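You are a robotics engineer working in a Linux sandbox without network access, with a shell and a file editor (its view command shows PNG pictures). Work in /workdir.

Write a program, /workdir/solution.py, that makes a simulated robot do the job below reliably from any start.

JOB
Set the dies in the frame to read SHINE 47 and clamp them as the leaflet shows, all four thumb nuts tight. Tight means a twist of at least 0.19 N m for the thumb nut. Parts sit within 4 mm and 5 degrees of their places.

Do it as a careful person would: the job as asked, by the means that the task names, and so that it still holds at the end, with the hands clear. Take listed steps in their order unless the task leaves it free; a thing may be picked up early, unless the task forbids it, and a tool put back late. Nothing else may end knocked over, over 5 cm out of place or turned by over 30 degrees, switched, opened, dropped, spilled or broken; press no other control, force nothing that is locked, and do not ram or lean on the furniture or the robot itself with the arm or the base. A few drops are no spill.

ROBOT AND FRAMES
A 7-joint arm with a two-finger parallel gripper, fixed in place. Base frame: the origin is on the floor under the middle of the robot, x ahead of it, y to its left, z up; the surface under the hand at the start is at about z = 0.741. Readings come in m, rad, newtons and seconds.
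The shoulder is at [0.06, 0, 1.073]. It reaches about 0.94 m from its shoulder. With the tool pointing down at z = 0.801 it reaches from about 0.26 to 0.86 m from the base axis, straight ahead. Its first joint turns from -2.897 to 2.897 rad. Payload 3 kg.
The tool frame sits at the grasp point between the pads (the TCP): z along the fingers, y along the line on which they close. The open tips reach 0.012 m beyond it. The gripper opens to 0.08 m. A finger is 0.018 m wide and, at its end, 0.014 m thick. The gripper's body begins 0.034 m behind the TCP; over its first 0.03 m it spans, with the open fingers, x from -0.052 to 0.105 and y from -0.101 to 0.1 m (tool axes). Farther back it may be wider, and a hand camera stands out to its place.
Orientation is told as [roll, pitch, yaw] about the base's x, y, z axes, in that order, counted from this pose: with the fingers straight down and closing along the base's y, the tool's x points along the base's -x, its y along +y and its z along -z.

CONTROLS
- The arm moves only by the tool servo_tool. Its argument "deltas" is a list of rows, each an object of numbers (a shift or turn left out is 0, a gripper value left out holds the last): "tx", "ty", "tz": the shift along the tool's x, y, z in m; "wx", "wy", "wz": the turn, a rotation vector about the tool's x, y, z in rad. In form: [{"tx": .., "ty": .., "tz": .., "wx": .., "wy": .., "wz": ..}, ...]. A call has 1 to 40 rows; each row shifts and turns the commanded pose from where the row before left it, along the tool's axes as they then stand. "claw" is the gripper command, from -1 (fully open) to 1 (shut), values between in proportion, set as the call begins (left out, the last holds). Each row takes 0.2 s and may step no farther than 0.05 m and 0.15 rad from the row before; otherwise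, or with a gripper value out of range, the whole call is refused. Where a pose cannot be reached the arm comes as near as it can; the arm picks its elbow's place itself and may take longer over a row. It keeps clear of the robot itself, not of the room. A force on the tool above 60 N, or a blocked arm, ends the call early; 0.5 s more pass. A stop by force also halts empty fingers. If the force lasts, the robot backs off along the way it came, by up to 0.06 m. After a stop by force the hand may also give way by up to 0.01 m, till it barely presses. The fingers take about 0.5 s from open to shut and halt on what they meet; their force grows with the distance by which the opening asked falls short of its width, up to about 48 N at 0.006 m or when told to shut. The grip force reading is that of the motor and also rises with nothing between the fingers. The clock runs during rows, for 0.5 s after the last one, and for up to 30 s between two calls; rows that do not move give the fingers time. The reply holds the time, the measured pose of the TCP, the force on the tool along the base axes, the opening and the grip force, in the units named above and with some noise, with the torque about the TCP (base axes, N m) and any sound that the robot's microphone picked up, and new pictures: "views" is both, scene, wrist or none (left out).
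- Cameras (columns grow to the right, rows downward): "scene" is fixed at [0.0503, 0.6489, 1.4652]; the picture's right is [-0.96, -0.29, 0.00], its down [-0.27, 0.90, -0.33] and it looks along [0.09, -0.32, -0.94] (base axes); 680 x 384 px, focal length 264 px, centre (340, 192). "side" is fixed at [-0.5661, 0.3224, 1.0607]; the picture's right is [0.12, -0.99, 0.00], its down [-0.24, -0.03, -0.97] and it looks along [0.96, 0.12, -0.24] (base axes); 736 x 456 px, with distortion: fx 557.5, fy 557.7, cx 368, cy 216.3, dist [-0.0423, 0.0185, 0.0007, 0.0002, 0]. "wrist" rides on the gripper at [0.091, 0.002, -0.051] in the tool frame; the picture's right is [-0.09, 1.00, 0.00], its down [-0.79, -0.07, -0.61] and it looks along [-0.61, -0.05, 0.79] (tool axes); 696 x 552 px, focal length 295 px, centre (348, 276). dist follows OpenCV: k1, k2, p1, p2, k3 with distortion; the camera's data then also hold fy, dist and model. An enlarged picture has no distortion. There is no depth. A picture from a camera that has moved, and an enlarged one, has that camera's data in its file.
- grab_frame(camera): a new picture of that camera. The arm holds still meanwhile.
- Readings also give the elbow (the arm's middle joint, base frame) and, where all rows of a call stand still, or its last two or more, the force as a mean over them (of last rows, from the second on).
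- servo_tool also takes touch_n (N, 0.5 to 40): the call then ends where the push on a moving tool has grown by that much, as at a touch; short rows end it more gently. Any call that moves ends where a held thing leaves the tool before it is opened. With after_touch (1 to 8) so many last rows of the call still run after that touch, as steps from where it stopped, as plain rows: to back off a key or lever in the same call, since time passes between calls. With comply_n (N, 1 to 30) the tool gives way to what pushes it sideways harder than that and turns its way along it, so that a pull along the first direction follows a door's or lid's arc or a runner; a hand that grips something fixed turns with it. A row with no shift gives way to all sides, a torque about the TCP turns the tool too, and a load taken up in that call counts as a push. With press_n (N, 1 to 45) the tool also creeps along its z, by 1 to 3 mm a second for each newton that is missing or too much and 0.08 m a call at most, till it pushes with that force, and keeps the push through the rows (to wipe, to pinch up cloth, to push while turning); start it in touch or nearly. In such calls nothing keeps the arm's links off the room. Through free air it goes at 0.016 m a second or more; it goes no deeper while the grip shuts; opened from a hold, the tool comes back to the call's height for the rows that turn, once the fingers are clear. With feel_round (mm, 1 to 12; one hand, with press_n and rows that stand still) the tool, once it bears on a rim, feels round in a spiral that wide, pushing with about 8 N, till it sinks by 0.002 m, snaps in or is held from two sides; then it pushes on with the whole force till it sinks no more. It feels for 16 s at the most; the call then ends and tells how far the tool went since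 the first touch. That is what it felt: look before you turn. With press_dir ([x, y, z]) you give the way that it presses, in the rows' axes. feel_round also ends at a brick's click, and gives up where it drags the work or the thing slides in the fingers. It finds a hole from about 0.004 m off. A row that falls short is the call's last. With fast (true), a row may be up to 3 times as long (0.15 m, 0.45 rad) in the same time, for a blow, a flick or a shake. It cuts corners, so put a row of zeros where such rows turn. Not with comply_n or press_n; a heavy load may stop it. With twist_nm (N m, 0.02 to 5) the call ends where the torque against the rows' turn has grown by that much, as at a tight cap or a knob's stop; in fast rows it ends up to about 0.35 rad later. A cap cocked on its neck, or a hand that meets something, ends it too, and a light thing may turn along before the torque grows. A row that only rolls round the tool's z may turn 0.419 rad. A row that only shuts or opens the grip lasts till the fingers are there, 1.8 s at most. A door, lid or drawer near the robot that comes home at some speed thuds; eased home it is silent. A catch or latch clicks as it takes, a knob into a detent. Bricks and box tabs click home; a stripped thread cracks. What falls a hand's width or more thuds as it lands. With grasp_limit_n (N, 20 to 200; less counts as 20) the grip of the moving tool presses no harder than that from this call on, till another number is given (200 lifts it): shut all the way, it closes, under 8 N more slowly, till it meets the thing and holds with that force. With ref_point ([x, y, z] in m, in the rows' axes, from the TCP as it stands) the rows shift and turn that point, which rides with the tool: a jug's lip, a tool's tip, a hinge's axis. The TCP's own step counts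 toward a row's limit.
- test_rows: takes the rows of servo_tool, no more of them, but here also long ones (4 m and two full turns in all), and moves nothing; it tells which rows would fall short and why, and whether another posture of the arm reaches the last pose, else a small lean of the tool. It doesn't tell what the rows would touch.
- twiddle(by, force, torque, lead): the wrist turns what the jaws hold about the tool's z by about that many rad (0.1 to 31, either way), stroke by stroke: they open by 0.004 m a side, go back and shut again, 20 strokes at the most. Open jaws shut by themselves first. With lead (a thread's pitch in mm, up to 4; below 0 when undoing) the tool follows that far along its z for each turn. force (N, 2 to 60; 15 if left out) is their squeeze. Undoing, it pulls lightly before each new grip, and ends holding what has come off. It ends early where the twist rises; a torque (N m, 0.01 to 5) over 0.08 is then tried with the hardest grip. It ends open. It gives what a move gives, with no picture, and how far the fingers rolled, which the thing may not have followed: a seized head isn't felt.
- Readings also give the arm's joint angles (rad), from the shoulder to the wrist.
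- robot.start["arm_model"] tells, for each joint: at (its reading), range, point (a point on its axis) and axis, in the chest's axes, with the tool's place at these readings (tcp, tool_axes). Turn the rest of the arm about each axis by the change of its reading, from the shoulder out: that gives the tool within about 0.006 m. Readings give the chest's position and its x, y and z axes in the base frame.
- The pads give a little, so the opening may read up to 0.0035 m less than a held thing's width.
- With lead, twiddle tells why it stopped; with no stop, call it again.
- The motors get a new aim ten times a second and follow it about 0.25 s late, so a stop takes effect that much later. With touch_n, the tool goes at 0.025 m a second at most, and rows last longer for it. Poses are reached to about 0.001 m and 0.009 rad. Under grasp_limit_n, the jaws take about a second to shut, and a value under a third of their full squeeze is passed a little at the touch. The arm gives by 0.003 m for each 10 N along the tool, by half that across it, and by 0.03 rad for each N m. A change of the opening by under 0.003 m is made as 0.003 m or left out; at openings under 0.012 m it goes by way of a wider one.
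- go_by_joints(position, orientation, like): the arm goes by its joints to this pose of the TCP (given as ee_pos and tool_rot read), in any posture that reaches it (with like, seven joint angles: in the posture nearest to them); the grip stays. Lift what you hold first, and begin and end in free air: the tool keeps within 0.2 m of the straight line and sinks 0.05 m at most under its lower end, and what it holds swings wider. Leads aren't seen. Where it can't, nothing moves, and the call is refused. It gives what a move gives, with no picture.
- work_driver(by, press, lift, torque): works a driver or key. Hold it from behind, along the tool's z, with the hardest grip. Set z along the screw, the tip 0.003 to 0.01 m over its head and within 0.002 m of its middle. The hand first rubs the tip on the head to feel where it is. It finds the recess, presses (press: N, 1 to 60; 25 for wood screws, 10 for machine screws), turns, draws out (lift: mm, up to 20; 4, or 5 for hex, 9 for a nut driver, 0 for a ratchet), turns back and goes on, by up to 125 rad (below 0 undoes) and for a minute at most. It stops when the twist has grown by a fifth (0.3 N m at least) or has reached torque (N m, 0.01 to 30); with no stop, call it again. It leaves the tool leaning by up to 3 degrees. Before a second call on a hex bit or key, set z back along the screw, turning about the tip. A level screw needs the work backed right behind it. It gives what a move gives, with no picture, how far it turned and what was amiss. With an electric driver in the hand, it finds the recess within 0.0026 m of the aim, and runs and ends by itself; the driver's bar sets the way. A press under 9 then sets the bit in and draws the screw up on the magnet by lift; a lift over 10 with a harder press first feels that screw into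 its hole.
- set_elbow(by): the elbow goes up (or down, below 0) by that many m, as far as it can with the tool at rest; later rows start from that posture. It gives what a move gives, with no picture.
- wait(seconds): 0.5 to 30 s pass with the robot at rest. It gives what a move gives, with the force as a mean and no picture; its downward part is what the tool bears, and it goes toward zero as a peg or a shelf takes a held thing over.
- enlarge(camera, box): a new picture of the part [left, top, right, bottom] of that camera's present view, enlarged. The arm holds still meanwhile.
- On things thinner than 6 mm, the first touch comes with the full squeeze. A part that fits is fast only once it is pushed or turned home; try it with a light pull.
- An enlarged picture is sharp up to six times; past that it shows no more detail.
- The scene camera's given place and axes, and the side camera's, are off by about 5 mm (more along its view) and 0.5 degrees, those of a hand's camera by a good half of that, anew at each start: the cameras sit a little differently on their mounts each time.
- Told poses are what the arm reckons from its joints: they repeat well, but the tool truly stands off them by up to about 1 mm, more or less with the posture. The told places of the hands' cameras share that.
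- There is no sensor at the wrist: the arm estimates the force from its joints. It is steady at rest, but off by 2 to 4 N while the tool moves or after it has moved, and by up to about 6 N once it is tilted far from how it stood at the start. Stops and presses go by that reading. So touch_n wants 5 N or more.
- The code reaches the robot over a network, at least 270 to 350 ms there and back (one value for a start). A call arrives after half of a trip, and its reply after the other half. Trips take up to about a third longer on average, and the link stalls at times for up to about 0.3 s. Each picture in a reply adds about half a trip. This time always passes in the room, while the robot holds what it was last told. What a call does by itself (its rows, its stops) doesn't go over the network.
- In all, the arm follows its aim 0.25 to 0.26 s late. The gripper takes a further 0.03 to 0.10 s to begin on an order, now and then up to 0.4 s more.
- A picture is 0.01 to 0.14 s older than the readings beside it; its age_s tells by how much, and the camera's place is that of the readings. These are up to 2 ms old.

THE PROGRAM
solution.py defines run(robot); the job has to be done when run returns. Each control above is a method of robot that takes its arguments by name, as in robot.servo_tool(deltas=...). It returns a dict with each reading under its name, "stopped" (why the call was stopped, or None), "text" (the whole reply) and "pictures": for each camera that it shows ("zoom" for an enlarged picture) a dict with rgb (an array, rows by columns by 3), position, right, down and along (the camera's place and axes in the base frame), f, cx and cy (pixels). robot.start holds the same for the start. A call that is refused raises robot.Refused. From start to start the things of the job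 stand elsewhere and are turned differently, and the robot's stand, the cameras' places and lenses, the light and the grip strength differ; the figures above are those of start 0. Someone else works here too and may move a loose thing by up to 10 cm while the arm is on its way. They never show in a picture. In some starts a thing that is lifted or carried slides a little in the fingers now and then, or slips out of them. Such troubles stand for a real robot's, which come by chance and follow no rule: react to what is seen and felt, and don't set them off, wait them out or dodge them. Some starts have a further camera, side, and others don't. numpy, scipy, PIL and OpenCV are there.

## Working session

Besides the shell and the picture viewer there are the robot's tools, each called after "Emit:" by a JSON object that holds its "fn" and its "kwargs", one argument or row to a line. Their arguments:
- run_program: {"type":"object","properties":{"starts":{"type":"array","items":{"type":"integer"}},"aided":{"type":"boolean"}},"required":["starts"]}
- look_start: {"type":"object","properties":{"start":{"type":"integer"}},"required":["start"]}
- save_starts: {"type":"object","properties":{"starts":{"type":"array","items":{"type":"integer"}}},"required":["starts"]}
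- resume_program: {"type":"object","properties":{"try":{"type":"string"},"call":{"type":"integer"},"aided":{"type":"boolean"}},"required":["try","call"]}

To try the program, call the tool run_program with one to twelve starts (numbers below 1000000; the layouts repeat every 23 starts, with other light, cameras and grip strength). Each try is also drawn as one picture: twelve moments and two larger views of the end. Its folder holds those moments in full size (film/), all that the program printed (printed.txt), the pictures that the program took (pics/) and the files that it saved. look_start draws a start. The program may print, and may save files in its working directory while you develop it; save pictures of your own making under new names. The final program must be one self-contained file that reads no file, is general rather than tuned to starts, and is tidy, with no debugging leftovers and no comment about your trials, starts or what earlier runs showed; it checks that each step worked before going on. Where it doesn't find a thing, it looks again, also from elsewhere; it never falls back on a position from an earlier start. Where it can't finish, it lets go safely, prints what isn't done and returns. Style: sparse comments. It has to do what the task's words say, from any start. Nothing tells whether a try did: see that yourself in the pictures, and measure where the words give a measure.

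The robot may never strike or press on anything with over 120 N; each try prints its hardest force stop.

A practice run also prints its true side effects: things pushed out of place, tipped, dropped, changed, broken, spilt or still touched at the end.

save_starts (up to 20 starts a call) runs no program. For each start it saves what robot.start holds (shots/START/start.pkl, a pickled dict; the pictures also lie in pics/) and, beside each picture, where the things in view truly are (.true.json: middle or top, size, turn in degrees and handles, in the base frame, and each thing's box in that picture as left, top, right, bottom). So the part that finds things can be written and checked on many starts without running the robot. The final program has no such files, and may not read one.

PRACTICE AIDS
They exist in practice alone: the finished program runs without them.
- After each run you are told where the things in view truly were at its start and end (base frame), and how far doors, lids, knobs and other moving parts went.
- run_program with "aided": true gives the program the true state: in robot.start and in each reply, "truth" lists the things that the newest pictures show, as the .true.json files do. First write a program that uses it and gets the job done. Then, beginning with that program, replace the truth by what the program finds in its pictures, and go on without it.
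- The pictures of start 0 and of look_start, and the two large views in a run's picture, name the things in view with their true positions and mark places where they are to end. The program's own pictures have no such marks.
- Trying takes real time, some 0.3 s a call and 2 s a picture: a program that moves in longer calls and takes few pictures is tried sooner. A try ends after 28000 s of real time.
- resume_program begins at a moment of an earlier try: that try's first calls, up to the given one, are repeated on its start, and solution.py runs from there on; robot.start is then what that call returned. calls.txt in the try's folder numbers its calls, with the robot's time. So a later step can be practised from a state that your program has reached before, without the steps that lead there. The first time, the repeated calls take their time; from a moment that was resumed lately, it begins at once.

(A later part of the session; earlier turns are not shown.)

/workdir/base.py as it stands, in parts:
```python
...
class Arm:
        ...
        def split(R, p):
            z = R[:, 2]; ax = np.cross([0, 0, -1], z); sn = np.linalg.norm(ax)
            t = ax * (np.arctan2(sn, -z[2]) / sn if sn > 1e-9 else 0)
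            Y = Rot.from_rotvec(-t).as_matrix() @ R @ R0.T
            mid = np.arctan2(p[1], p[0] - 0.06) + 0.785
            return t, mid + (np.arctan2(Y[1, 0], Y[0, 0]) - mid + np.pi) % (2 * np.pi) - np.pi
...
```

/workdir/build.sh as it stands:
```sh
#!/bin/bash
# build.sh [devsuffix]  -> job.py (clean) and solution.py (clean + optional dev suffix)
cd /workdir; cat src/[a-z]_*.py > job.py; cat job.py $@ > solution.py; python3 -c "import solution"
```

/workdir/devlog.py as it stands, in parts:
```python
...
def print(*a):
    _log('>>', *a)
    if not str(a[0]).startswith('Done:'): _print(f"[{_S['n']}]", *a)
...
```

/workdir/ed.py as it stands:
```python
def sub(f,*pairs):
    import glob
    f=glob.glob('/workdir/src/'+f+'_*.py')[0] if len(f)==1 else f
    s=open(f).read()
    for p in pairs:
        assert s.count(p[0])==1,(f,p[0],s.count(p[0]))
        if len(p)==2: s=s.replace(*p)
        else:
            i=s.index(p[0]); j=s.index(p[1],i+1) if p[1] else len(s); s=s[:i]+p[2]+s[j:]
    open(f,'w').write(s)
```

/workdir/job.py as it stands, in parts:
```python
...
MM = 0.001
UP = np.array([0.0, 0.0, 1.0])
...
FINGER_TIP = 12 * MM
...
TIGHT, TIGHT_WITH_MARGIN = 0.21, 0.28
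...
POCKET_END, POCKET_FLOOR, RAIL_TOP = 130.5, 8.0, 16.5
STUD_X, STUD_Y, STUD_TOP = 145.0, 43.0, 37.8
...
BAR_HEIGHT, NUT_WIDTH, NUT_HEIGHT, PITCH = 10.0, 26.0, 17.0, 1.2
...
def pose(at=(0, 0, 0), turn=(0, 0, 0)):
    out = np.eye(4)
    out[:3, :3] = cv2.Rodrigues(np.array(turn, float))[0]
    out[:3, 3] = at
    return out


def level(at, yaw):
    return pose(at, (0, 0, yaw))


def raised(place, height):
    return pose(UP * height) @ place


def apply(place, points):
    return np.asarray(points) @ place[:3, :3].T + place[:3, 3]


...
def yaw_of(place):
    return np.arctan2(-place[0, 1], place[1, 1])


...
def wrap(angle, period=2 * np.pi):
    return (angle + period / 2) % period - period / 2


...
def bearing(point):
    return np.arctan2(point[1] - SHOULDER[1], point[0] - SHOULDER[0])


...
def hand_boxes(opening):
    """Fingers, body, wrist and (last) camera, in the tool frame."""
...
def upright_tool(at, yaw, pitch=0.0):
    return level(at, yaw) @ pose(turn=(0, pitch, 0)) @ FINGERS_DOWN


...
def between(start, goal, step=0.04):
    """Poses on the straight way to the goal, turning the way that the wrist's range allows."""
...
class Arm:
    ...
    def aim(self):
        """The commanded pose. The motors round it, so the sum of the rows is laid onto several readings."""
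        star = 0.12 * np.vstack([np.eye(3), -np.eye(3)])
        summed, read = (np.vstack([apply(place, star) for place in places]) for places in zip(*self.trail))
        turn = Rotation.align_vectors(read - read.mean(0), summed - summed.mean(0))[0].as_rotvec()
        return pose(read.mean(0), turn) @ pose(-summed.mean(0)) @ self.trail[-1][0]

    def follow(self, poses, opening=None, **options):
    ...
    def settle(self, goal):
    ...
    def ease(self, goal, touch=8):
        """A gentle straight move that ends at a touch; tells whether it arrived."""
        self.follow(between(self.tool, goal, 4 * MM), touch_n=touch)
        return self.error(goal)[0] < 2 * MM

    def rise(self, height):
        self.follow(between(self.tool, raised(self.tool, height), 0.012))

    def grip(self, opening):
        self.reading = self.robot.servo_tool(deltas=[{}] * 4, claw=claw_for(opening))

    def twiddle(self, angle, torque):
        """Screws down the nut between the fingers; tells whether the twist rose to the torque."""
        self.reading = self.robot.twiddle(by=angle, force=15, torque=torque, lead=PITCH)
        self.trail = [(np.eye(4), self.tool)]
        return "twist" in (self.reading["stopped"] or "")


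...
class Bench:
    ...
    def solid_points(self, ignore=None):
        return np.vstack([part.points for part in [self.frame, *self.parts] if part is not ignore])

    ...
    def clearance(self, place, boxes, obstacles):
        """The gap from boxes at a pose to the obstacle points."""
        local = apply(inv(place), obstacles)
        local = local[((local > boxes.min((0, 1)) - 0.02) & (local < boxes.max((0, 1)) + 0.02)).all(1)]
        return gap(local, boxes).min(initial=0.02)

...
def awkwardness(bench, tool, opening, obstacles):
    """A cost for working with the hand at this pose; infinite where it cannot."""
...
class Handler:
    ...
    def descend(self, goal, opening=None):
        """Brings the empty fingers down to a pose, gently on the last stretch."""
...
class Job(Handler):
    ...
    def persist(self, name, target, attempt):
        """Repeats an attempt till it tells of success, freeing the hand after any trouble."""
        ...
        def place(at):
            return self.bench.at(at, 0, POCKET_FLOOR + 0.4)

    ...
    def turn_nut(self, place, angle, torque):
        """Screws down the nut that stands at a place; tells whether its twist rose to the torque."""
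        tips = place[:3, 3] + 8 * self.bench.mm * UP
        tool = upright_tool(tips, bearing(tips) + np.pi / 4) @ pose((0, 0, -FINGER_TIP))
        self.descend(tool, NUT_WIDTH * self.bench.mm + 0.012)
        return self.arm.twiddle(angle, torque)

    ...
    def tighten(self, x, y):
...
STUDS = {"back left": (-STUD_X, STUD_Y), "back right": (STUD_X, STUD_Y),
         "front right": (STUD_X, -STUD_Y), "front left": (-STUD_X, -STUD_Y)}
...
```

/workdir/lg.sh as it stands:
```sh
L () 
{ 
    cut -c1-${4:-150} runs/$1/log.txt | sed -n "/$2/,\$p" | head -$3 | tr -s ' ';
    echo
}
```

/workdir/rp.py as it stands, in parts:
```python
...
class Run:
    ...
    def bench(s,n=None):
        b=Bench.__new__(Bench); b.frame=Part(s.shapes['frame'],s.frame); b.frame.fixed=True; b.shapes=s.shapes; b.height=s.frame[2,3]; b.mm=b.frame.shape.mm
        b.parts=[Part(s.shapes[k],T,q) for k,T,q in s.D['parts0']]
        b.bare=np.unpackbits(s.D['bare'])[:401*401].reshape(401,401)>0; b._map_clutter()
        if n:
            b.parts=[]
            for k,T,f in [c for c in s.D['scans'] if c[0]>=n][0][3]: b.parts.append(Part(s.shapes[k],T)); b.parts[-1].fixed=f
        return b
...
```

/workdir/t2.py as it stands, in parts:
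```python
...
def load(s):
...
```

```bash
cd /workdir && . ./lg.sh; L 018_start2 'frame' 22; grep -n -B8 -A14 "slid too far" runs/018_start2/log.txt | cut -c1-170 | tr -s ' '; grep twiddle runs/018_start2/log.txt | cut -c1-200 | tail -12
```

```text
[46 68s] frame [583.5 158.8 737.4] yaw -47.49 S 0.9487 q 0.96 cal [ 2. -0.5 4.5] [-0.6 0.3 -4.8] parts 147EFHINSbbnnnnns
[49 84s] measure S [-297.5 -161.4 -0. ] yaw -172.0 tilt 0.0 d [-0.1 -0.5 0.6] q 0.90
[49 84s] grasp S cost 0.1 final True r 0.337 [ 0. 0. 22.4] yaw -0.0 tilt 0.0
[51 90s] measure S [-298.5 -162.2 0. ] yaw -170.6 tilt 0.0 d [1.1 0.7 0. ] q 0.04
[51 90s] measure S [-298.9 -163.8 0.2] yaw -169.9 tilt 0.0 d [1.7 2.2 0.2] q 0.05
[51 90s] >> S: the S is not where it was expected; trying again
[55 99s] scan + S[-235.5 -154.1 -0.3]t0q0.91 - S[-297.5 -161.4 -0. ]t0q0.88
[58 102s] measure S [-235.5 -154.1 0.3] yaw -172.0 tilt 0.0 d [-0. 0. 0.5] q 0.88
[58 102s] grasp S cost 0.1 final True r 0.339 [ 0. 0. 22.4] yaw -0.0 tilt 0.0
[60 109s] measure S [-235. -154.5 0.2] yaw -172.1 tilt 0.0 d [-0.4 0.5 -0.1] q 0.88
[63 115s] seized S w 58.1/58.8
[65 118s] hold S moved 0.6 | 0.81>0.87 [ 0.1 0. -0.1][-0. -0.4 0. ]
[68 125s] ease True [ 1. -0. -0.1] [1.5, -3.2, -1.1]
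[71 128s] measure S [-107.4 0.3 7.7] yaw -180.0 tilt 0.0 d [-0.1 -0.2 -0.3] q 0.92 | 0.92>0.92 [-0. 0. 0.][-0.2 0.2 -0.1]
[71 128s] >> Done: setting S
[74 133s] measure H [435.1 17.5 -0.2] yaw -151.2 tilt 0.0 d [ 0.1 0.5 -0.1] q 0.87
[74 133s] grasp H cost 18.7 final False r 0.844 [ 4.6 -0. 25. ] yaw 180.0 tilt 22.3
[76 140s] measure H [435.8 17.4 -0.3] yaw -151.3 tilt 0.0 d [-0.5 0.4 -0.1] q 0.82
[79 147s] seized H w 58.1/58.8
[83 156s] set down [ 463.2 -129.8 0.6] yaw -151.1 tilt 0.1
[85 160s] scan + - nut[ 362.1 -252. 0. ]t0q0.67
[86 160s] measure H [ 462.4 -129.2 0.1] yaw -151.2 tilt 0.0 d [ 0.4 -0.9 -0.5] q 0.92

82-[203 394s] ease True [-0.7 -0.4 -1. ] [1.6, 2.2, 2.0]
83-[205 397s] set down [-137.3 113.2 1. ] yaw -147.9 tilt 0.1
84-[208 401s] measure spacer [-138.2 114.3 0. ] yaw -148.3 tilt 0.0 d [ 0.2 -1.5 -1. ] q 0.89
85-[208 401s] grasp spacer cost 0.4 final True r 0.615 [ 0. 0. 22.4] yaw 180.0 tilt 0.0
86-[210 406s] measure spacer [-137.9 114.3 0.1] yaw -148.2 tilt 0.0 d [-0.3 0.2 0.1] q 0.97
87-[212 410s] ease True [-0.8 -0.3 0.4] [1.5, 1.7, -0.2]
88-[213 412s] seized spacer w 57.7/58.8
89-[215 418s] hold spacer moved 0.0 | 0.86>0.91 [-0.4 0. -0.3][0. 0.6 0. ]
90:[215 418s] >> spacer: the spacer has slid too far in the fingers; trying again
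91-[219 430s] set down [44.8 85. -0.2] yaw -90.0 tilt 0.0
92-[222 433s] measure spacer [44.2 85.5 0. ] yaw -89.8 tilt 0.0 d [-0.5 -0.7 0.2] q 0.88
93-[222 433s] grasp spacer cost 0.0 final True r 0.643 [ 0. 0. 22.4] yaw 180.0 tilt 0.0
94-[224 437s] measure spacer [44.5 85.1 0.1] yaw -90.0 tilt 0.0 d [0.4 0.3 0.1] q 0.93
95-[228 445s] seized spacer w 57.7/58.8
96-[230 449s] hold spacer moved 0.0 | 0.79>0.89 [ 0.4 -0. 0.3][ 0. 0.7 -0. ]
97-[233 455s] ease True [ 0.4 0.6 -0.8] [1.0, -0.2, -0.2]
98-[234 456s] ease True [ 0.6 0.4 -0.9] [0.8, -0.2, -0.1]
99-[237 460s] measure spacer [49.2 -0.6 8. ] yaw 0.1 tilt 0.0 d [ 0.3 -0.1 -0.8] q 0.98 | 0.98>0.98 [ 0.1 -0. 0.1][ 0.2 0.2 -0.2]
100-[237 460s] >> Done: setting the spacer
101-[239 466s] measure S [-108.4 0.8 7.1] yaw -179.7 tilt 0.0 d [ 1. -0.5 -0.6] q 0.79 | 0.79>0.96 [ 0.7 -0.2 -1.9][0.3 0.4 0. ]
102-[239 466s] measure H [-76. 0.6 7.2] yaw 0.2 tilt 0.0 d [-1.1 0.6 -1. ] q 0.85 | 0.85>0.90 [-1. 0.3 -2.4][ 0.8 3.5 -0.3]
103-[239 466s] measure I [-43.3 0.7 7.5] yaw 179.8 tilt 0.0 d [ 0.6 -0.4 -0.5] q 0.90 | 0.90>0.92 [-0.2 -0.1 -1. ][-0.2 3. 0.1]
104-[239 466s] measure N [-11.2 0.7 7.2] yaw -180.0 tilt 0.0 d [ 0.7 -0.5 -0.9] q 0.90 | 0.90>0.94 [-0.7 -0. -0.9][-0.2 3.9 -0.1]
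[335 1068s] twiddle {'by': 14, 'force': 15, 'torque': 0.21, 'lead': 1.2} -> the twist at the wrist rose to the torque asked for [0.6465, 0.0292, 0.7832] [1.2, 0.7, 0.1] w 0.0374 7.016 
[365 1177s] twiddle {'by': 14, 'force': 15, 'torque': 0.21, 'lead': 1.2} ->  [0.4606, 0.2323, 0.7858] [1.7, 0.5, 1.6] w 0.0378 13.998 
[367 1234s] twiddle {'by': 14, 'force': 15, 'torque': 0.21, 'lead': 1.2} ->  [0.4598, 0.2314, 0.7822] [0.5, 1.9, 0.4] w 0.0374 13.998 
[369 1276s] twiddle {'by': 14, 'force': 15, 'torque': 0.21, 'lead': 1.2} -> the twist at the wrist rose to the torque asked for [0.4606, 0.2319, 0.7801] [-0.8, 2.1, 0.4] w 0.0382 6.946 
[375 1298s] twiddle {'by': 3, 'force': 15, 'torque': 0.21, 'lead': 1.2} -> the twist at the wrist rose to the torque asked for [0.5211, 0.2876, 0.7825] [0.9, 1.8, -0.1] w 0.0374 0.035 
[377 1314s] twiddle {'by': 0.8, 'force': 15, 'torque': 0.28, 'lead': 1.2} ->  [0.5211, 0.2878, 0.7815] [2.2, 1.9, 0.6] w 0.0374 0.803 
[382 1348s] twiddle {'by': 3, 'force': 15, 'torque': 0.21, 'lead': 1.2} -> the twist at the wrist rose to the torque asked for [0.7064, 0.0846, 0.7813] [0.9, 0.2, -0.1] w 0.0378 1.553 
[384 1367s] twiddle {'by': 0.8, 'force': 15, 'torque': 0.28, 'lead': 1.2} ->  [0.7071, 0.0843, 0.7828] [1.2, 1.3, 0.1] w 0.0378 0.803 
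[390 1390s] twiddle {'by': 3, 'force': 15, 'torque': 0.21, 'lead': 1.2} -> the twist at the wrist rose to the torque asked for [0.6471, 0.0295, 0.7819] [1.7, 0.8, -0.1] w 0.0374 0.035 
[392 1404s] twiddle {'by': 0.8, 'force': 15, 'torque': 0.28, 'lead': 1.2} -> the twist at the wrist rose to the torque asked for [0.6467, 0.0293, 0.7818] [1.1, 0.6, 0.7] w 0.0374 0.175 
[397 1426s] twiddle {'by': 3, 'force': 15, 'torque': 0.21, 'lead': 1.2} -> the twist at the wrist rose to the torque asked for [0.4609, 0.2327, 0.7824] [2.1, 0.4, 0.8] w 0.0374 0.035 
[399 1443s] twiddle {'by': 0.8, 'force': 15, 'torque': 0.28, 'lead': 1.2} ->  [0.4602, 0.2321, 0.7827] [0.0, 0.9, 0.3] w 0.0374 0.803 
```

View /workdir/runs/018_start22/film.png

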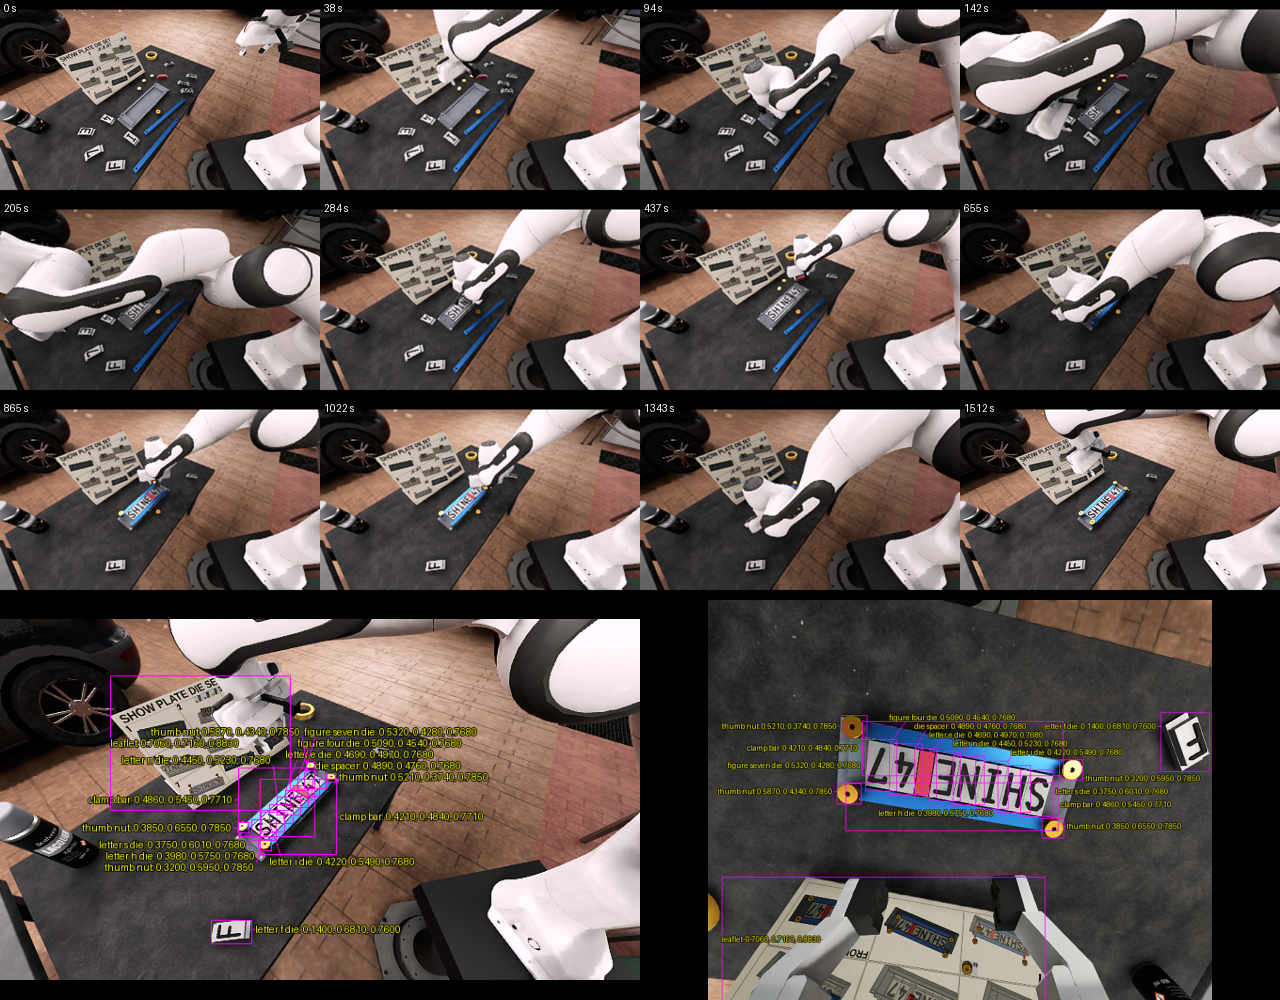

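```bash
cd /workdir && cat > tw.py <<'E'
import sys,re,glob,pickle,numpy as np
for d in sorted(sum((glob.glob('runs/'+a) for a in sys.argv[1:]),[])):
    o=[]
    for l in open(d+'/log.txt'):
        m=re.search(r"twiddle \{'by': ([\d.]+).*'torque': ([\d.]+).*-> (.*?)\[.* w [\d.]+ ([\d.]+)",l)
        if m: o.append(('|' if m[1]=='3' else '')+f"{float(m[4]):.2f}".replace('14.00','F')+('*' if 'twist' in m[3] else '?' if m[3].strip() else ''))
    D=pickle.load(open(d+'/dev.pkl','rb'))
    print(d[5:],f"S{D['scale']:.3f}",' '.join(o))
    hist={}
    for n,v in sorted(D['views'].items()):
        for t in v['truth'] or []:
            if t['name']=='thumb nut' and t['centre'][2]>D['frame'][2,3]+.03 and t['centre'][2]<D['frame'][2,3]+.039*D['scale']:
                hist.setdefault(tuple(np.sign(np.linalg.inv(D['frame'])@[*t['centre'],1])[:2]),[]).append(t.get('yaw',t.get('turn')))
    if hist: print('    yaw',[ (h[0],h[-1]) for h in hist.values()])
E
python3 - <<'E'
import pickle
D=pickle.load(open('/workdir/runs/018_start2/dev.pkl','rb'))
n=max(D['views']); print([t for t in D['views'][n]['truth'] if 'nut' in t['name']][0])
E
python3 tw.py '01[678]*'
```

```text
{'name': 'thumb nut', 'centre': [0.521, 0.287, 0.77], 'size': [0.025, 0.025, 0.016], 'yaw': 84.0, 'tilt': 0, 'foot_top_z': [0.762, 0.778]}
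016_start0 S1.030 
016_start1 S0.934 
016_start3 S0.980 
016_start9 S0.986 
017_start0 S1.030 
017_start1 S0.934 F F 8.12* F F 8.06* F F 7.96* F F 8.13* |0.04* 0.80 |3.00 |0.28* 0.80 |3.00 |0.98* 0.80 |0.19* 0.17*
    yaw [(162.0, 162.0), (-90.0, -90.0), (-123.0, -123.0), (26.0, 26.0)]
017_start3 S0.980 F F 8.59* F F 9.49* F F 8.76* F F 9.48* |0.04* 0.04* |0.02* 0.02* |0.04* 0.04* |0.04* 0.04*
    yaw [(-32.0, -32.0), (-14.0, -14.0), (18.0, 18.0), (26.0, 26.0)]
017_start9 S0.987 F F 8.39* F F 8.41* F F 10.58* F F 8.59* |0.04* 0.80 |2.09* 0.80 |1.12* 0.80 |0.04* 0.80
    yaw [(23.0, 23.0), (-156.0, -156.0), (-176.0, -176.0), (-5.0, -5.0)]
018_start10 S1.071 F F 5.27* F F 6.88* F F 5.45* F F 5.60* |0.38* 0.80 |1.06* 0.80 |0.04* 0.59* |0.04* 0.47*
    yaw [(-88.0, -88.0), (-11.0, -11.0), (-131.0, -131.0), (-162.0, -162.0)]
018_start19 S1.009 F F 12.72* F F 13.16* F F 12.98* F F 12.83* |0.19* 0.02* |0.02* 0.28* |0.21* 0.04* |0.02* 0.02*
    yaw [(-150.0, -150.0), (1.0, 1.0), (0.0, 0.0), (-57.0, -57.0)]
018_start2 S0.949 F F 6.91* F F 7.05* F F 7.02* F F 6.95* |0.04* 0.80 |1.55* 0.80 |0.04* 0.17* |0.04* 0.80
    yaw [(84.0, 84.0), (33.0, 33.0), (2.0, 2.0), (-162.0, -162.0)]
018_start22 S1.031 F F F 1.12* F F F 1.48* F F F 1.12* F F F 1.48* |0.04* 0.35* |0.02* 0.04* |0.40* 0.02* |0.02* 0.17*
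    yaw [(78.0, 78.0), (66.0, 66.0), (-160.0, -160.0), (118.0, 118.0)]
```

```bash
cd /workdir && tail -5 runs/017_start1/calls.txt | cut -c1-150 && python3 - <<'E'
import pickle,numpy as np
D=pickle.load(open('/workdir/runs/017_start1/dev.pkl','rb'))
open('/workdir/x2.py','w').write(f'''
FR=np.array({D['frame'].tolist()}); SC={float(D['scale'])}
def run(robot):
    arm=Arm(robot)
    def nut(x,y,z): return apply(FR,np.array([x*STUD_X,y*STUD_Y,RAIL_TOP+BAR_HEIGHT+z])*SC*MM)
    def yaw(at):
        T=robot.grab_frame(camera="wrist").get('truth') or []
        return [t['yaw'] for t in T if t['name']=='thumb nut' and norm(np.array(t['centre'])[:2]-at[:2])<.02]
    def roll(a,n=1,**k):
        r=robot.servo_tool(deltas=[{{'wz':a/n}}]*n+[{{}}]*2,**k); arm.reading=r; arm.trail=[(np.eye(4),arm.tool)]
        return r['torque'][2]
    def go(at,z=0,dx=0,lean=(0,0,0),first=False):
        tool=upright_tool(at+z*MM*UP,bearing(at)+np.pi/4)@pose(turn=lean)@pose((dx*MM,0,-FINGER_TIP))
        if first: arm.follow(between(arm.tool,raised(tool,.05)),.037)
        else: arm.grip(.037)
        arm.settle(raised(tool,.004)); arm.ease(tool); arm.grip(0)
    at=nut(1,1,8); go(at,first=True)
    print('start',yaw(at),arm.reading['torque'],arm.reading['finger_force'],arm.opening)
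    print('undo',roll(-1.0,8),yaw(at))
    print('curve',[(roll(.1,2),*yaw(at)) for _ in range(14)])
    print('hold',robot.wait(seconds=3)['torque'],yaw(at))
    for name,k in (('same',{{}}),('deep',dict(z=-5)),('shallow',dict(z=4)),('dx',dict(z=-4,dx=5)),('pitch',dict(z=-2,lean=(0,.2,0))),('roll',dict(z=-4,lean=(.08,0,0)))):
        go(at,**k); t0=arm.reading['torque'][2]
        print(name,t0,arm.reading['finger_force'],arm.opening,[roll(.15,2) for _ in range(5)],yaw(at))
    go(at); print('quick',roll(.8,2),yaw(at))
    arm.grip(.037); arm.rise(.06)
''')
E
./build.sh x2.py
```

```text
448 1523.5 s twiddle
449 1525.1 s servo_tool
450 1526.8 s servo_tool
451 1528.6 s servo_tool
452 1531.5 s servo_tool
```

Emit:
{"fn": "resume_program", "kwargs": {
  "try": "017_start1",
  "call": 452,
  "aided": true
}}

```text
start 1: the program ran to its end; ended at 1697 s after 112 calls; force stops 0; side effects: none; picture: runs/019_start1/film.png
truly, at the start (base frame, m): letter s die middle [0.659, 0.596, 0.754], turned 62.0 degrees; letter h die middle [0.223, 0.516, 0.754], turned 162.0 degrees; letter i die middle [0.09, 0.706, 0.754], turned -79.0 degrees; letter n die middle [0.681, 0.488, 0.754], turned -8.0 degrees; letter e die middle [0.764, 0.53, 0.754], turned 98.0 degrees; die spacer middle [0.13, 0.451, 0.754], turned 36.0 degrees; figure four die middle [0.508, 0.347, 0.754], turned 98.0 degrees; figure seven die middle [0.107, 0.626, 0.754], turned -62.0 degrees; clamp bar middle [0.225, 0.338, 0.748], turned -170.0 degrees; clamp bar middle [0.454, 0.438, 0.748], turned -1.0 degrees; thumb nut middle [0.321, 0.613, 0.752], turned -67.0 degrees; thumb nut middle [0.183, 0.44, 0.752], turned 72.0 degrees; thumb nut middle [0.367, 0.589, 0.752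], turned 164.0 degrees; thumb nut middle [0.515, 0.65, 0.752], turned -154.0 degrees; letter f die middle [0.005, 0.471, 0.754], turned 57.0 degrees
truly, at the end (base frame, m): letter s die middle [0.312, 0.515, 0.761], turned -179.0 degrees; letter h die middle [0.343, 0.516, 0.761], turned -179.0 degrees; letter i die middle [0.375, 0.517, 0.761], turned 1.0 degrees; letter n die middle [0.407, 0.517, 0.761], turned 1.0 degrees; letter e die middle [0.439, 0.517, 0.761], turned 1.0 degrees; die spacer middle [0.465, 0.518, 0.761], turned -179.0 degrees; figure four die middle [0.465, 0.589, 0.754], turned -90.0 degrees; figure seven die middle [0.524, 0.518, 0.761], turned 1.0 degrees; clamp bar middle [0.417, 0.557, 0.763], turned -179.0 degrees; clamp bar middle [0.418, 0.476, 0.763], turned 1.0 degrees; thumb nut middle [0.283, 0.475, 0.776], turned 26.0 degrees; thumb nut middle [0.282, 0.556, 0.776], turned 151.0 degrees; thumb nut middle [0.554, 0.478, 0.776], turned -134.0 degrees; thumb nut middle [0.553, 0.558, 0.776], turned -111.0 degrees; figure one die middle [0.755, 0.412, 0.754], turned 23.0 degrees; leaflet middle [0.419, 0.849, 0.881], turned -3.0 degrees
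start [-91.0] [0.16, -0.13, 0.31] 42.3 0.023
undo 0.07 [-34.0]
curve [(0.09, -39.0), (0.11, -45.0), (0.0, -51.0), (0.07, -57.0), (0.04, -62.0), (0.04, -68.0), (0.03, -74.0), (-0.08, -80.0), (0.18, -86.0), (-0.01, -91.0), (0.29, -96.0), (0.26, -96.0), (-0.06, -96.0), (0.28, -96.0)]
hold [-0.01, -0.01, 0.21] [-96.0]
same 0.25 42.1 0.023 [0.34, 0.06, 0.05, 0.44, 0.33] [-104.0]
deep -0.19 42.2 0.023 [0.53, -0.07, 0.05, 0.33, 0.23] [-105.0]
shallow -0.14 41.7 0.0227 [0.5, 0.45, 0.07, 0.4, 0.3] [-106.0]
dx -0.23 41.9 0.023 [0.19, 0.47, 0.03, 0.19, 0.36] [-108.0]
pitch -0.18 41.4 0.023 [0.35, 0.28, 0.28, 0.11, 0.5] [-109.0]
roll 0.09 41.9 0.0234 [0.33, 0.39, 0.0, 0.21, 0.33] [-110.0]
quick 0.23 [-111.0]
```

```bash
cd /workdir && python3 - <<'E'
s=open('x2.py').read()
s=s[:s.index('    at=nut(1,1,8)')]+'''    tq=lambda: robot.wait(seconds=4)['torque'][2]
    at=nut(1,1,8); go(at,first=True)
    print('start',yaw(at),tq(),tq())
    roll(-.45,6); print('undo',tq(),yaw(at))
    print('curve',' '.join('%s/%d'%(roll(.035)*0+tq(),*yaw(at)) for _ in range(34)))
    arm.grip(.037); print('open',tq(),yaw(at))
    for i in range(4):
        go(at); t0=tq(); y0=yaw(at); a=yaw_of(arm.tool)
        roll(.9,30,twist_nm=.3); print('twist',t0,y0,round(wrap(yaw_of(arm.tool)-a),2),arm.reading['stopped'],tq(),yaw(at))
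    arm.grip(.037); arm.rise(.06)
'''
open('x2.py','w').write(s)
E
./build.sh x2.py
```

```text
(no output)
```

Emit:
{"fn": "resume_program", "kwargs": {
  "try": "017_start1",
  "call": 452,
  "aided": true
}}

```text
start 1: the program ran to its end; ended at 1886 s after 157 calls; force stops 0; side effects: none; picture: runs/020_start1/film.png
truly, at the start (base frame, m): letter s die middle [0.659, 0.596, 0.754], turned 62.0 degrees; letter h die middle [0.223, 0.516, 0.754], turned 162.0 degrees; letter i die middle [0.09, 0.706, 0.754], turned -79.0 degrees; letter n die middle [0.681, 0.488, 0.754], turned -8.0 degrees; letter e die middle [0.764, 0.53, 0.754], turned 98.0 degrees; die spacer middle [0.13, 0.451, 0.754], turned 36.0 degrees; figure four die middle [0.508, 0.347, 0.754], turned 98.0 degrees; figure seven die middle [0.107, 0.626, 0.754], turned -62.0 degrees; clamp bar middle [0.225, 0.338, 0.748], turned -170.0 degrees; clamp bar middle [0.454, 0.438, 0.748], turned -1.0 degrees; thumb nut middle [0.321, 0.613, 0.752], turned -67.0 degrees; thumb nut middle [0.183, 0.44, 0.752], turned 72.0 degrees; thumb nut middle [0.367, 0.589, 0.752], turned 164.0 degrees; thumb nut middle [0.515, 0.65, 0.752], turned -154.0 degrees; letter f die middle [0.005, 0.471, 0.754], turned 57.0 degrees
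truly, at the end (base frame, m): letter s die middle [0.312, 0.515, 0.761], turned -179.0 degrees; letter h die middle [0.343, 0.516, 0.761], turned -179.0 degrees; letter i die middle [0.375, 0.517, 0.761], turned 1.0 degrees; letter n die middle [0.407, 0.517, 0.761], turned 1.0 degrees; letter e die middle [0.439, 0.517, 0.761], turned 1.0 degrees; die spacer middle [0.465, 0.518, 0.761], turned -179.0 degrees; figure four die middle [0.465, 0.589, 0.754], turned -90.0 degrees; figure seven die middle [0.524, 0.518, 0.761], turned 1.0 degrees; clamp bar middle [0.417, 0.557, 0.763], turned -179.0 degrees; clamp bar middle [0.418, 0.476, 0.763], turned 1.0 degrees; thumb nut middle [0.283, 0.475, 0.776], turned 26.0 degrees; thumb nut middle [0.282, 0.556, 0.776], turned 151.0 degrees; thumb nut middle [0.554, 0.478, 0.776], turned -134.0 degrees; thumb nut middle [0.553, 0.558, 0.776], turned -104.0 degrees; figure one die middle [0.755, 0.412, 0.754], turned 23.0 degrees; leaflet middle [0.419, 0.849, 0.881], turned -3.0 degrees
start [-91.0] 0.28 0.13
undo 0.0 [-74.0]
curve -0.05/-76 0.11/-78 -0.1/-81 0.17/-83 0.2/-85 0.29/-87 0.12/-88 -0.15/-90 0.34/-92 0.05/-94 0.35/-95 0.07/-97 0.38/-99 0.23/-100 0.11/-102 -0.05/-103 0.54/-104 0.06/-104 0.25/-104 -0.09/-105 0.27/-105 0.3/-105 0.2/-105 0.23/-105 0.11/-105 -0.03/-105 -0.26/-104 -0.33/-104 0.13/-104 -0.08/-104 -0.11/-105 0.03/-106 0.25/-106 -0.09/-107
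open 0.0 [-107.0]
twist -0.14 [-106.0] -0.07 stopped in row 4: the torque grew by the amount asked; the commanded pose is now the measured one 0.04 [-106.0]
twist -0.27 [-105.0] -0.07 stopped in row 4: the torque grew by the amount asked; the commanded pose is now the measured one 0.04 [-106.0]
twist -0.1 [-105.0] -0.04 stopped in row 3: the torque grew by the amount asked; the commanded pose is now the measured one -0.14 [-105.0]
twist 0.04 [-104.0] -0.04 stopped in row 3: the torque grew by the amount asked; the commanded pose is now the measured one 0.12 [-104.0]
```

```bash
cd /workdir && python3 - <<'E'
s=open('x2.py').read()
s=s[:s.index('    tq=lambda')]+'''    tq=lambda n=12: np.array([robot.wait(seconds=.5)['torque'][2] for _ in range(n)])
    st=lambda n=12: (lambda t:'%.2f+-%.2f'%(t.mean(),t.std()))(tq(n))
    at=nut(1,1,8); print('air',st()); go(at,first=True)
    print('start',yaw(at),st())
    roll(-.9,9); print('undo',st(),yaw(at))
    print('curve',' '.join('%d:%s'%(roll(.087,2)*0+yaw(at)[0],st(16)) for _ in range(14)))
    for sx,sy in ((1,-1),(-1,-1)):
        arm.grip(.037); arm.rise(.05); at=nut(sx,sy,8); go(at,first=True); o=[yaw(at)]
        roll(-.9,9); arm.grip(.037); o.append(yaw(at))
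        for t in (.02,.04,.06,.08,.1,.13,.16,.19,.21,.23):
            ok=arm.twiddle(1.5,t); o.append((t,int(ok),arm.reading['fingers rolled'],*yaw(at)))
        print(o)
    arm.grip(.037); arm.rise(.06)
'''
open('x2.py','w').write(s)
E
./build.sh x2.py
```

```text
(no output)
```

Emit:
{"fn": "resume_program", "kwargs": {
  "try": "017_start1",
  "call": 452,
  "aided": true
}}

```text
start 1: the program ran to its end; ended at 2227 s after 360 calls; force stops 0; side effects: none; picture: runs/021_start1/film.png
truly, at the start (base frame, m): letter s die middle [0.659, 0.596, 0.754], turned 62.0 degrees; letter h die middle [0.223, 0.516, 0.754], turned 162.0 degrees; letter i die middle [0.09, 0.706, 0.754], turned -79.0 degrees; letter n die middle [0.681, 0.488, 0.754], turned -8.0 degrees; letter e die middle [0.764, 0.53, 0.754], turned 98.0 degrees; die spacer middle [0.13, 0.451, 0.754], turned 36.0 degrees; figure four die middle [0.508, 0.347, 0.754], turned 98.0 degrees; figure seven die middle [0.107, 0.626, 0.754], turned -62.0 degrees; clamp bar middle [0.225, 0.338, 0.748], turned -170.0 degrees; clamp bar middle [0.454, 0.438, 0.748], turned -1.0 degrees; thumb nut middle [0.321, 0.613, 0.752], turned -67.0 degrees; thumb nut middle [0.183, 0.44, 0.752], turned 72.0 degrees; thumb nut middle [0.367, 0.589, 0.752], turned 164.0 degrees; thumb nut middle [0.515, 0.65, 0.752], turned -154.0 degrees; letter f die middle [0.005, 0.471, 0.754], turned 57.0 degrees
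truly, at the end (base frame, m): letter s die middle [0.312, 0.515, 0.761], turned -179.0 degrees; letter h die middle [0.343, 0.516, 0.761], turned -179.0 degrees; letter i die middle [0.375, 0.517, 0.761], turned 1.0 degrees; letter n die middle [0.407, 0.517, 0.761], turned 1.0 degrees; letter e die middle [0.439, 0.517, 0.761], turned 1.0 degrees; die spacer middle [0.465, 0.518, 0.761], turned -179.0 degrees; figure four die middle [0.465, 0.589, 0.754], turned -90.0 degrees; figure seven die middle [0.524, 0.518, 0.761], turned 1.0 degrees; clamp bar middle [0.417, 0.557, 0.763], turned -179.0 degrees; clamp bar middle [0.418, 0.476, 0.763], turned 1.0 degrees; thumb nut middle [0.283, 0.475, 0.776], turned 26.0 degrees; thumb nut middle [0.282, 0.556, 0.776], turned 151.0 degrees; thumb nut middle [0.554, 0.478, 0.776], turned -133.0 degrees; thumb nut middle [0.553, 0.558, 0.776], turned -105.0 degrees; letter f die middle [0.005, 0.471, 0.754], turned 57.0 degrees; leaflet middle [0.419, 0.849, 0.881], turned -3.0 degrees
air -0.08+-0.01
start [-91.0] 0.18+-0.13
undo 0.13+-0.01 [-48.0]
curve -53:-0.02+-0.01 -58:0.15+-0.01 -63:0.07+-0.01 -68:0.03+-0.05 -73:0.06+-0.08 -79:0.07+-0.09 -84:-0.03+-0.11 -89:0.16+-0.17 -93:0.15+-0.14 -97:0.27+-0.20 -101:0.16+-0.15 -103:0.03+-0.17 -105:0.22+-0.15 -105:0.05+-0.17
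[[-134.0], [-83.0], (0.02, 1, 0.052, -86.0), (0.04, 1, 0.314, -117.0), (0.06, 1, 0.0, -119.0), (0.08, 1, 0.035, -120.0), (0.1, 1, 0.017, -123.0), (0.13, 1, 0.035, -131.0), (0.16, 1, 0.017, -131.0), (0.19, 0, 1.501, -132.0), (0.21, 1, 0.035, -133.0), (0.23, 0, 1.501, -133.0)]
[[26.0], [78.0], (0.02, 1, 0.035, 76.0), (0.04, 1, 0.419, 46.0), (0.06, 1, 0.035, 40.0), (0.08, 1, 0.017, 36.0), (0.1, 1, 0.017, 35.0), (0.13, 1, 0.035, 31.0), (0.16, 1, 0.017, 30.0), (0.19, 1, 0.035, 28.0), (0.21, 1, 0.035, 28.0), (0.23, 1, 0.035, 26.0)]
```

```bash
cd /workdir && tail -1 runs/018_start19/calls.txt; python3 - <<'E'
import pickle
s=open('x2.py').read()
D=pickle.load(open('/workdir/runs/018_start19/dev.pkl','rb'))
body=s[s.index('def run'):s.index('    tq=lambda')]
tail='''    for i,(sx,sy) in enumerate(((1,1),(1,-1),(-1,-1),(-1,1))):
        at=nut(sx,sy,8); go(at,first=True); o=[arm.reading['finger_force'],yaw(at)]
        for k in range(N[i]):
            roll(.6,38); o+=yaw(at)+[l for l in arm.reading['text'].split('\\n') if 'crack' in l or 'sound' in l]; go(at)
        arm.grip(.037); print(o,yaw(at)); arm.rise(.05)
'''
open('x3.py','w').write(f"\nN=(8,2,2,2);FR=np.array({D['frame'].tolist()}); SC={float(D['scale'])}\n"+body+tail)
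open('x2.py','w').write("\nN=(2,2,2,2)"+s[:s.index('def run')]+body+tail)
E
./build.sh x2.py
```

```text
424 1543.6 s servo_tool
```

Emit:
{"fn": "resume_program", "kwargs": {
  "try": "017_start1",
  "call": 452,
  "aided": true
}}

```text
start 1: the program ran to its end; ended at 1721 s after 87 calls; force stops 0; side effects: none; picture: runs/022_start1/film.png
truly, at the start (base frame, m): letter s die middle [0.659, 0.596, 0.754], turned 62.0 degrees; letter h die middle [0.223, 0.516, 0.754], turned 162.0 degrees; letter i die middle [0.09, 0.706, 0.754], turned -79.0 degrees; letter n die middle [0.681, 0.488, 0.754], turned -8.0 degrees; letter e die middle [0.764, 0.53, 0.754], turned 98.0 degrees; die spacer middle [0.13, 0.451, 0.754], turned 36.0 degrees; figure four die middle [0.508, 0.347, 0.754], turned 98.0 degrees; figure seven die middle [0.107, 0.626, 0.754], turned -62.0 degrees; clamp bar middle [0.225, 0.338, 0.748], turned -170.0 degrees; clamp bar middle [0.454, 0.438, 0.748], turned -1.0 degrees; thumb nut middle [0.321, 0.613, 0.752], turned -67.0 degrees; thumb nut middle [0.183, 0.44, 0.752], turned 72.0 degrees; thumb nut middle [0.367, 0.589, 0.752], turned 164.0 degrees; thumb nut middle [0.515, 0.65, 0.752], turned -154.0 degrees; letter f die middle [0.005, 0.471, 0.754], turned 57.0 degrees
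truly, at the end (base frame, m): letter s die middle [0.312, 0.515, 0.761], turned -179.0 degrees; letter h die middle [0.343, 0.516, 0.761], turned -179.0 degrees; letter i die middle [0.375, 0.517, 0.761], turned 1.0 degrees; letter n die middle [0.407, 0.517, 0.761], turned 1.0 degrees; letter e die middle [0.439, 0.517, 0.761], turned 1.0 degrees; die spacer middle [0.465, 0.518, 0.761], turned -179.0 degrees; figure four die middle [0.465, 0.589, 0.754], turned -90.0 degrees; figure seven die middle [0.524, 0.518, 0.761], turned 1.0 degrees; clamp bar middle [0.417, 0.557, 0.763], turned -179.0 degrees; clamp bar middle [0.418, 0.476, 0.763], turned 1.0 degrees; thumb nut middle [0.283, 0.475, 0.776], turned 11.0 degrees; thumb nut middle [0.282, 0.556, 0.776], turned 135.0 degrees; thumb nut middle [0.554, 0.478, 0.776], turned -149.0 degrees; thumb nut middle [0.553, 0.558, 0.776], turned -104.0 degrees; letter f die middle [0.005, 0.471, 0.754], turned 57.0 degrees; leaflet middle [0.419, 0.849, 0.881], turned -3.0 degrees
[42.3, [-91.0], -101.0, -104.0] [-104.0]
[41.4, [-134.0], -147.0, -149.0] [-149.0]
[42.1, [26.0], 13.0, 11.0] [11.0]
[41.6, [151.0], 137.0, 135.0] [135.0]
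```

```bash
cd /workdir && ./build.sh x3.py
```

```text
(no output)
```

Emit:
{"fn": "resume_program", "kwargs": {
  "try": "018_start19",
  "call": 424,
  "aided": true
}}

```text
start 19: the program ran to its end; ended at 1841 s after 134 calls; force stops 0; side effects: none; picture: runs/023_start19/film.png
truly, at the start (base frame, m): letter s die middle [0.618, 0.456, 0.76], turned -34.0 degrees; letter h die middle [0.301, 0.788, 0.76], turned -96.0 degrees; letter i die middle [0.599, 0.558, 0.76], turned -31.0 degrees; letter n die middle [0.201, 0.64, 0.76], turned 124.0 degrees; letter e die middle [0.712, 0.526, 0.76], turned 139.0 degrees; die spacer middle [0.135, 0.605, 0.76], turned -174.0 degrees; figure four die middle [0.203, 0.721, 0.76], turned -41.0 degrees; figure seven die middle [0.582, 0.267, 0.76], turned 152.0 degrees; clamp bar middle [0.373, 0.377, 0.755], turned 132.0 degrees; clamp bar middle [0.384, 0.453, 0.755], turned -40.0 degrees; thumb nut middle [0.448, 0.657, 0.758], turned -143.0 degrees; thumb nut middle [0.409, 0.764, 0.758], turned 174.0 degrees; thumb nut middle [0.698, 0.33, 0.758], turned -11.0 degrees; thumb nut middle [0.567, 0.654, 0.758], turned 96.0 degrees; figure one die middle [0.722, 0.242, 0.76], turned -62.0 degrees
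truly, at the end (base frame, m): letter s die middle [0.345, 0.621, 0.769], turned -41.0 degrees; letter h die middle [0.371, 0.599, 0.769], turned -41.0 degrees; letter i die middle [0.397, 0.577, 0.769], turned -41.0 degrees; letter n die middle [0.423, 0.555, 0.769], turned 139.0 degrees; letter e die middle [0.449, 0.532, 0.769], turned -41.0 degrees; die spacer middle [0.471, 0.513, 0.769], turned 139.0 degrees; figure four die middle [0.493, 0.495, 0.769], turned -41.0 degrees; figure seven die middle [0.519, 0.472, 0.769], turned -41.0 degrees; clamp bar middle [0.46, 0.58, 0.771], turned 140.0 degrees; clamp bar middle [0.405, 0.514, 0.771], turned -40.0 degrees; thumb nut middle [0.571, 0.485, 0.785], turned -66.0 degrees; thumb nut middle [0.515, 0.419, 0.785], turned -55.0 degrees; thumb nut middle [0.349, 0.675, 0.785], turned 155.0 degrees; thumb nut middle [0.293, 0.609, 0.785], turned -99.0 degrees; leaflet middle [0.58, 0.833, 0.883], turned -44.0 degrees; letter f die middle [0.052, 0.735, 0.76], turned -5.0 degrees
[55.6, [-3.0], -24.0, -39.0, -44.0, -49.0, -53.0, -57.0, -62.0, -66.0] [-66.0]
[55.9, [-15.0], -45.0, -55.0] [-55.0]
[56.0, [-58.0], -83.0, -99.0] [-99.0]
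[56.5, [-168.0], 162.0, 155.0] [155.0]
```

```bash
cd /workdir && cat > /tmp/e.py <<'E'
from ed import sub
sub('a',('TIGHT, TIGHT_WITH_MARGIN = 0.21, 0.28','TIGHT = 0.20'))
sub('c',('    def twiddle(self, angle, torque):',None,'''    def twiddle(self, angle):
        """Screws down the nut between the fingers; tells whether its twist rose to that of a tight one."""
        self.reading = self.robot.twiddle(by=angle, force=15, torque=TIGHT, lead=PITCH)
        self.trail = [(np.eye(4), self.tool)]
        return "twist" in (self.reading["stopped"] or "")

    def wring(self, angle):
        """One slow stroke with the hardest grip, which tightens further than twiddling does."""
        opening, start = self.opening, self.aim()
        self.grip(0)
        self.follow([start @ level((0, 0, 0), part) for part in np.linspace(0, angle, 39)])
        self.grip(opening)


'''))
sub('g',('    def turn_nut(self, place, angle, torque):','    def fit_nut','''    def turn_nut(self, place, angle):
        tips = place[:3, 3] + 8 * self.bench.mm * UP
        tool = upright_tool(tips, bearing(tips) + np.pi / 4) @ pose((0, 0, -FINGER_TIP))
        self.descend(tool, NUT_WIDTH * self.bench.mm + 0.012)
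        return self.arm.twiddle(angle)

'''),
('self.turn_nut(nut.place, 14, TIGHT)','self.turn_nut(nut.place, 14)'),
('    def tighten(self, x, y):','    def withdraw','''    def tighten(self):
        """Goes round the nuts till each is felt to be tight, and gives each a firm stroke more."""
        def attempt():
            for stud in list(loose):
                tight = self.turn_nut(self.bench.at(*stud, RAIL_TOP + BAR_HEIGHT), 3)
                self.arm.wring(0.55)
                self.arm.rise(0.03)
                if tight:
                    loose.remove(stud)
            return not loose

        loose = list(STUDS.values())
        self.persist("nuts", self.bench.frame.place, attempt)

'''),
('''*((f"tightening the {name} nut", Job.tighten, *stud) for name, stud in STUDS.items())]''','''("tightening the nuts", Job.tighten)]'''),
('''np.isinf(awkwardness(self.bench, tool, arm.opening, self.bench.solid_points())):''','''self.bench.clearance(tool, hand_boxes(arm.opening), self.bench.solid_points()) < -MM:'''))
E
PYTHONPATH=/workdir python3 /tmp/e.py; ./build.sh devlog.py
grep -h -B3 -A16 "I slipped" runs/018_start19/log.txt | cut -c1-150 | tr -s ' '; grep -h -A3 "slipped out" runs/018_start22/log.txt | cut -c1-150 | tr -s ' '; grep -h cpu runs/018*/log.txt
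```

```text
[105 190s] measure I [219.5 46.1 0.4] yaw -170.9 tilt 0.0 d [ 0.2 -0.1 0.6] q 0.88
[108 196s] seized I w 62.0/62.5
[109 197s] servo_tool {} -> stopped in row 5: the held thing left the tool; the commande [0.585, 0.4654, 0.8178] [-0.8, -0.3, -0.1] w 0.0 
[109 197s] >> I: the I slipped out; trying again
[113 206s] scan + I[221.1 47.9 -0.4]t0q0.93 - I[170.1 37.1 46.1]t0q1.00
[116 209s] measure I [221.3 47.5 -0. ] yaw -169.1 tilt 0.0 d [-0.1 0.5 0.4] q 0.89
[116 209s] grasp I cost 0.2 final True r 0.721 [ 0. 0. 23.1] yaw -0.0 tilt 0.0
[118 215s] measure I [220.5 46.5 -0. ] yaw -169.9 tilt 0.0 d [1. 0.8 0. ] q 0.03
[118 215s] measure I [220.6 47.3 0. ] yaw -170.3 tilt 0.0 d [0.7 0. 0. ] q 0.04
[118 215s] >> I: the I is not where it was expected; trying again
[122 224s] scan + I[268.5 11.9 0.1]t0q0.95 - I[221.3 47.5 -0. ]t0q0.93
[125 227s] measure I [268.5 12.1 -0.1] yaw -169.7 tilt 0.0 d [-0.1 -0.2 -0.1] q 0.95
[125 227s] grasp I cost 0.2 final True r 0.698 [ 0. 0. 23.1] yaw -0.0 tilt 0.0
[127 233s] measure I [268. 11.9 0.6] yaw -169.7 tilt 0.0 d [0.5 0.1 0.6] q 0.89
[130 239s] seized I w 62.0/62.5
[132 243s] hold I moved 0.2 | 0.77>0.78 [-0.4 0. 0.2][ 0. -0.1 0. ]
[135 249s] ease True [ 0.7 -0.1 -0.7] [-0.6, -2.8, -1.4]
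[138 252s] measure I [-45.9 0.2 8.6] yaw -179.9 tilt 0.0 d [-0.4 -0.1 -0.8] q 0.85 | 0.85>0.81 [0. 0. 0.][-0.2 -0.3 -0.1]
[138 252s] >> Done: setting I
[141 256s] measure N [-236.7 -78.9 -0.4] yaw 164.4 tilt 0.0 d [ 0.1 0. -0.4] q 0.96
[124 222s] >> E: the E slipped out; trying again
[128 230s] scan + E[-317.7 106.3 -0.2]t0q0.93 - E[-289.7 56.6 14.7]t0q1.00
[131 235s] measure E [-317.4 106.7 0.5] yaw -148.4 tilt 0.0 d [-0.5 -0.2 0.7] q 0.94
[131 235s] grasp E cost 18.7 final False r 0.860 [-0. 4.6 19.7] yaw -90.0 tilt 22.3
--
[223 419s] >> spacer: the spacer slipped out; trying again
[227 426s] scan + spacer[241.7 59.7 0.1]t0q0.92 - spacer[218.7 50. 46.6]t0q1.00
[230 429s] measure spacer [241.9 59.6 0.1] yaw 60.3 tilt 0.0 d [ 0. -0.2 -0. ] q 0.83
[230 429s] grasp spacer cost 0.2 final True r 0.709 [ 0. 0. 23.3] yaw -0.0 tilt 0.0
cpu 44
cpu 62
cpu 50
cpu 49
```

```bash
cd /workdir && grep -n "def wring" solution.py && grep -c "DEV ONLY" solution.py && ls runs | tail -3
```

```text
642:    def wring(self, angle):
1
021_start1
022_start1
023_start19
```

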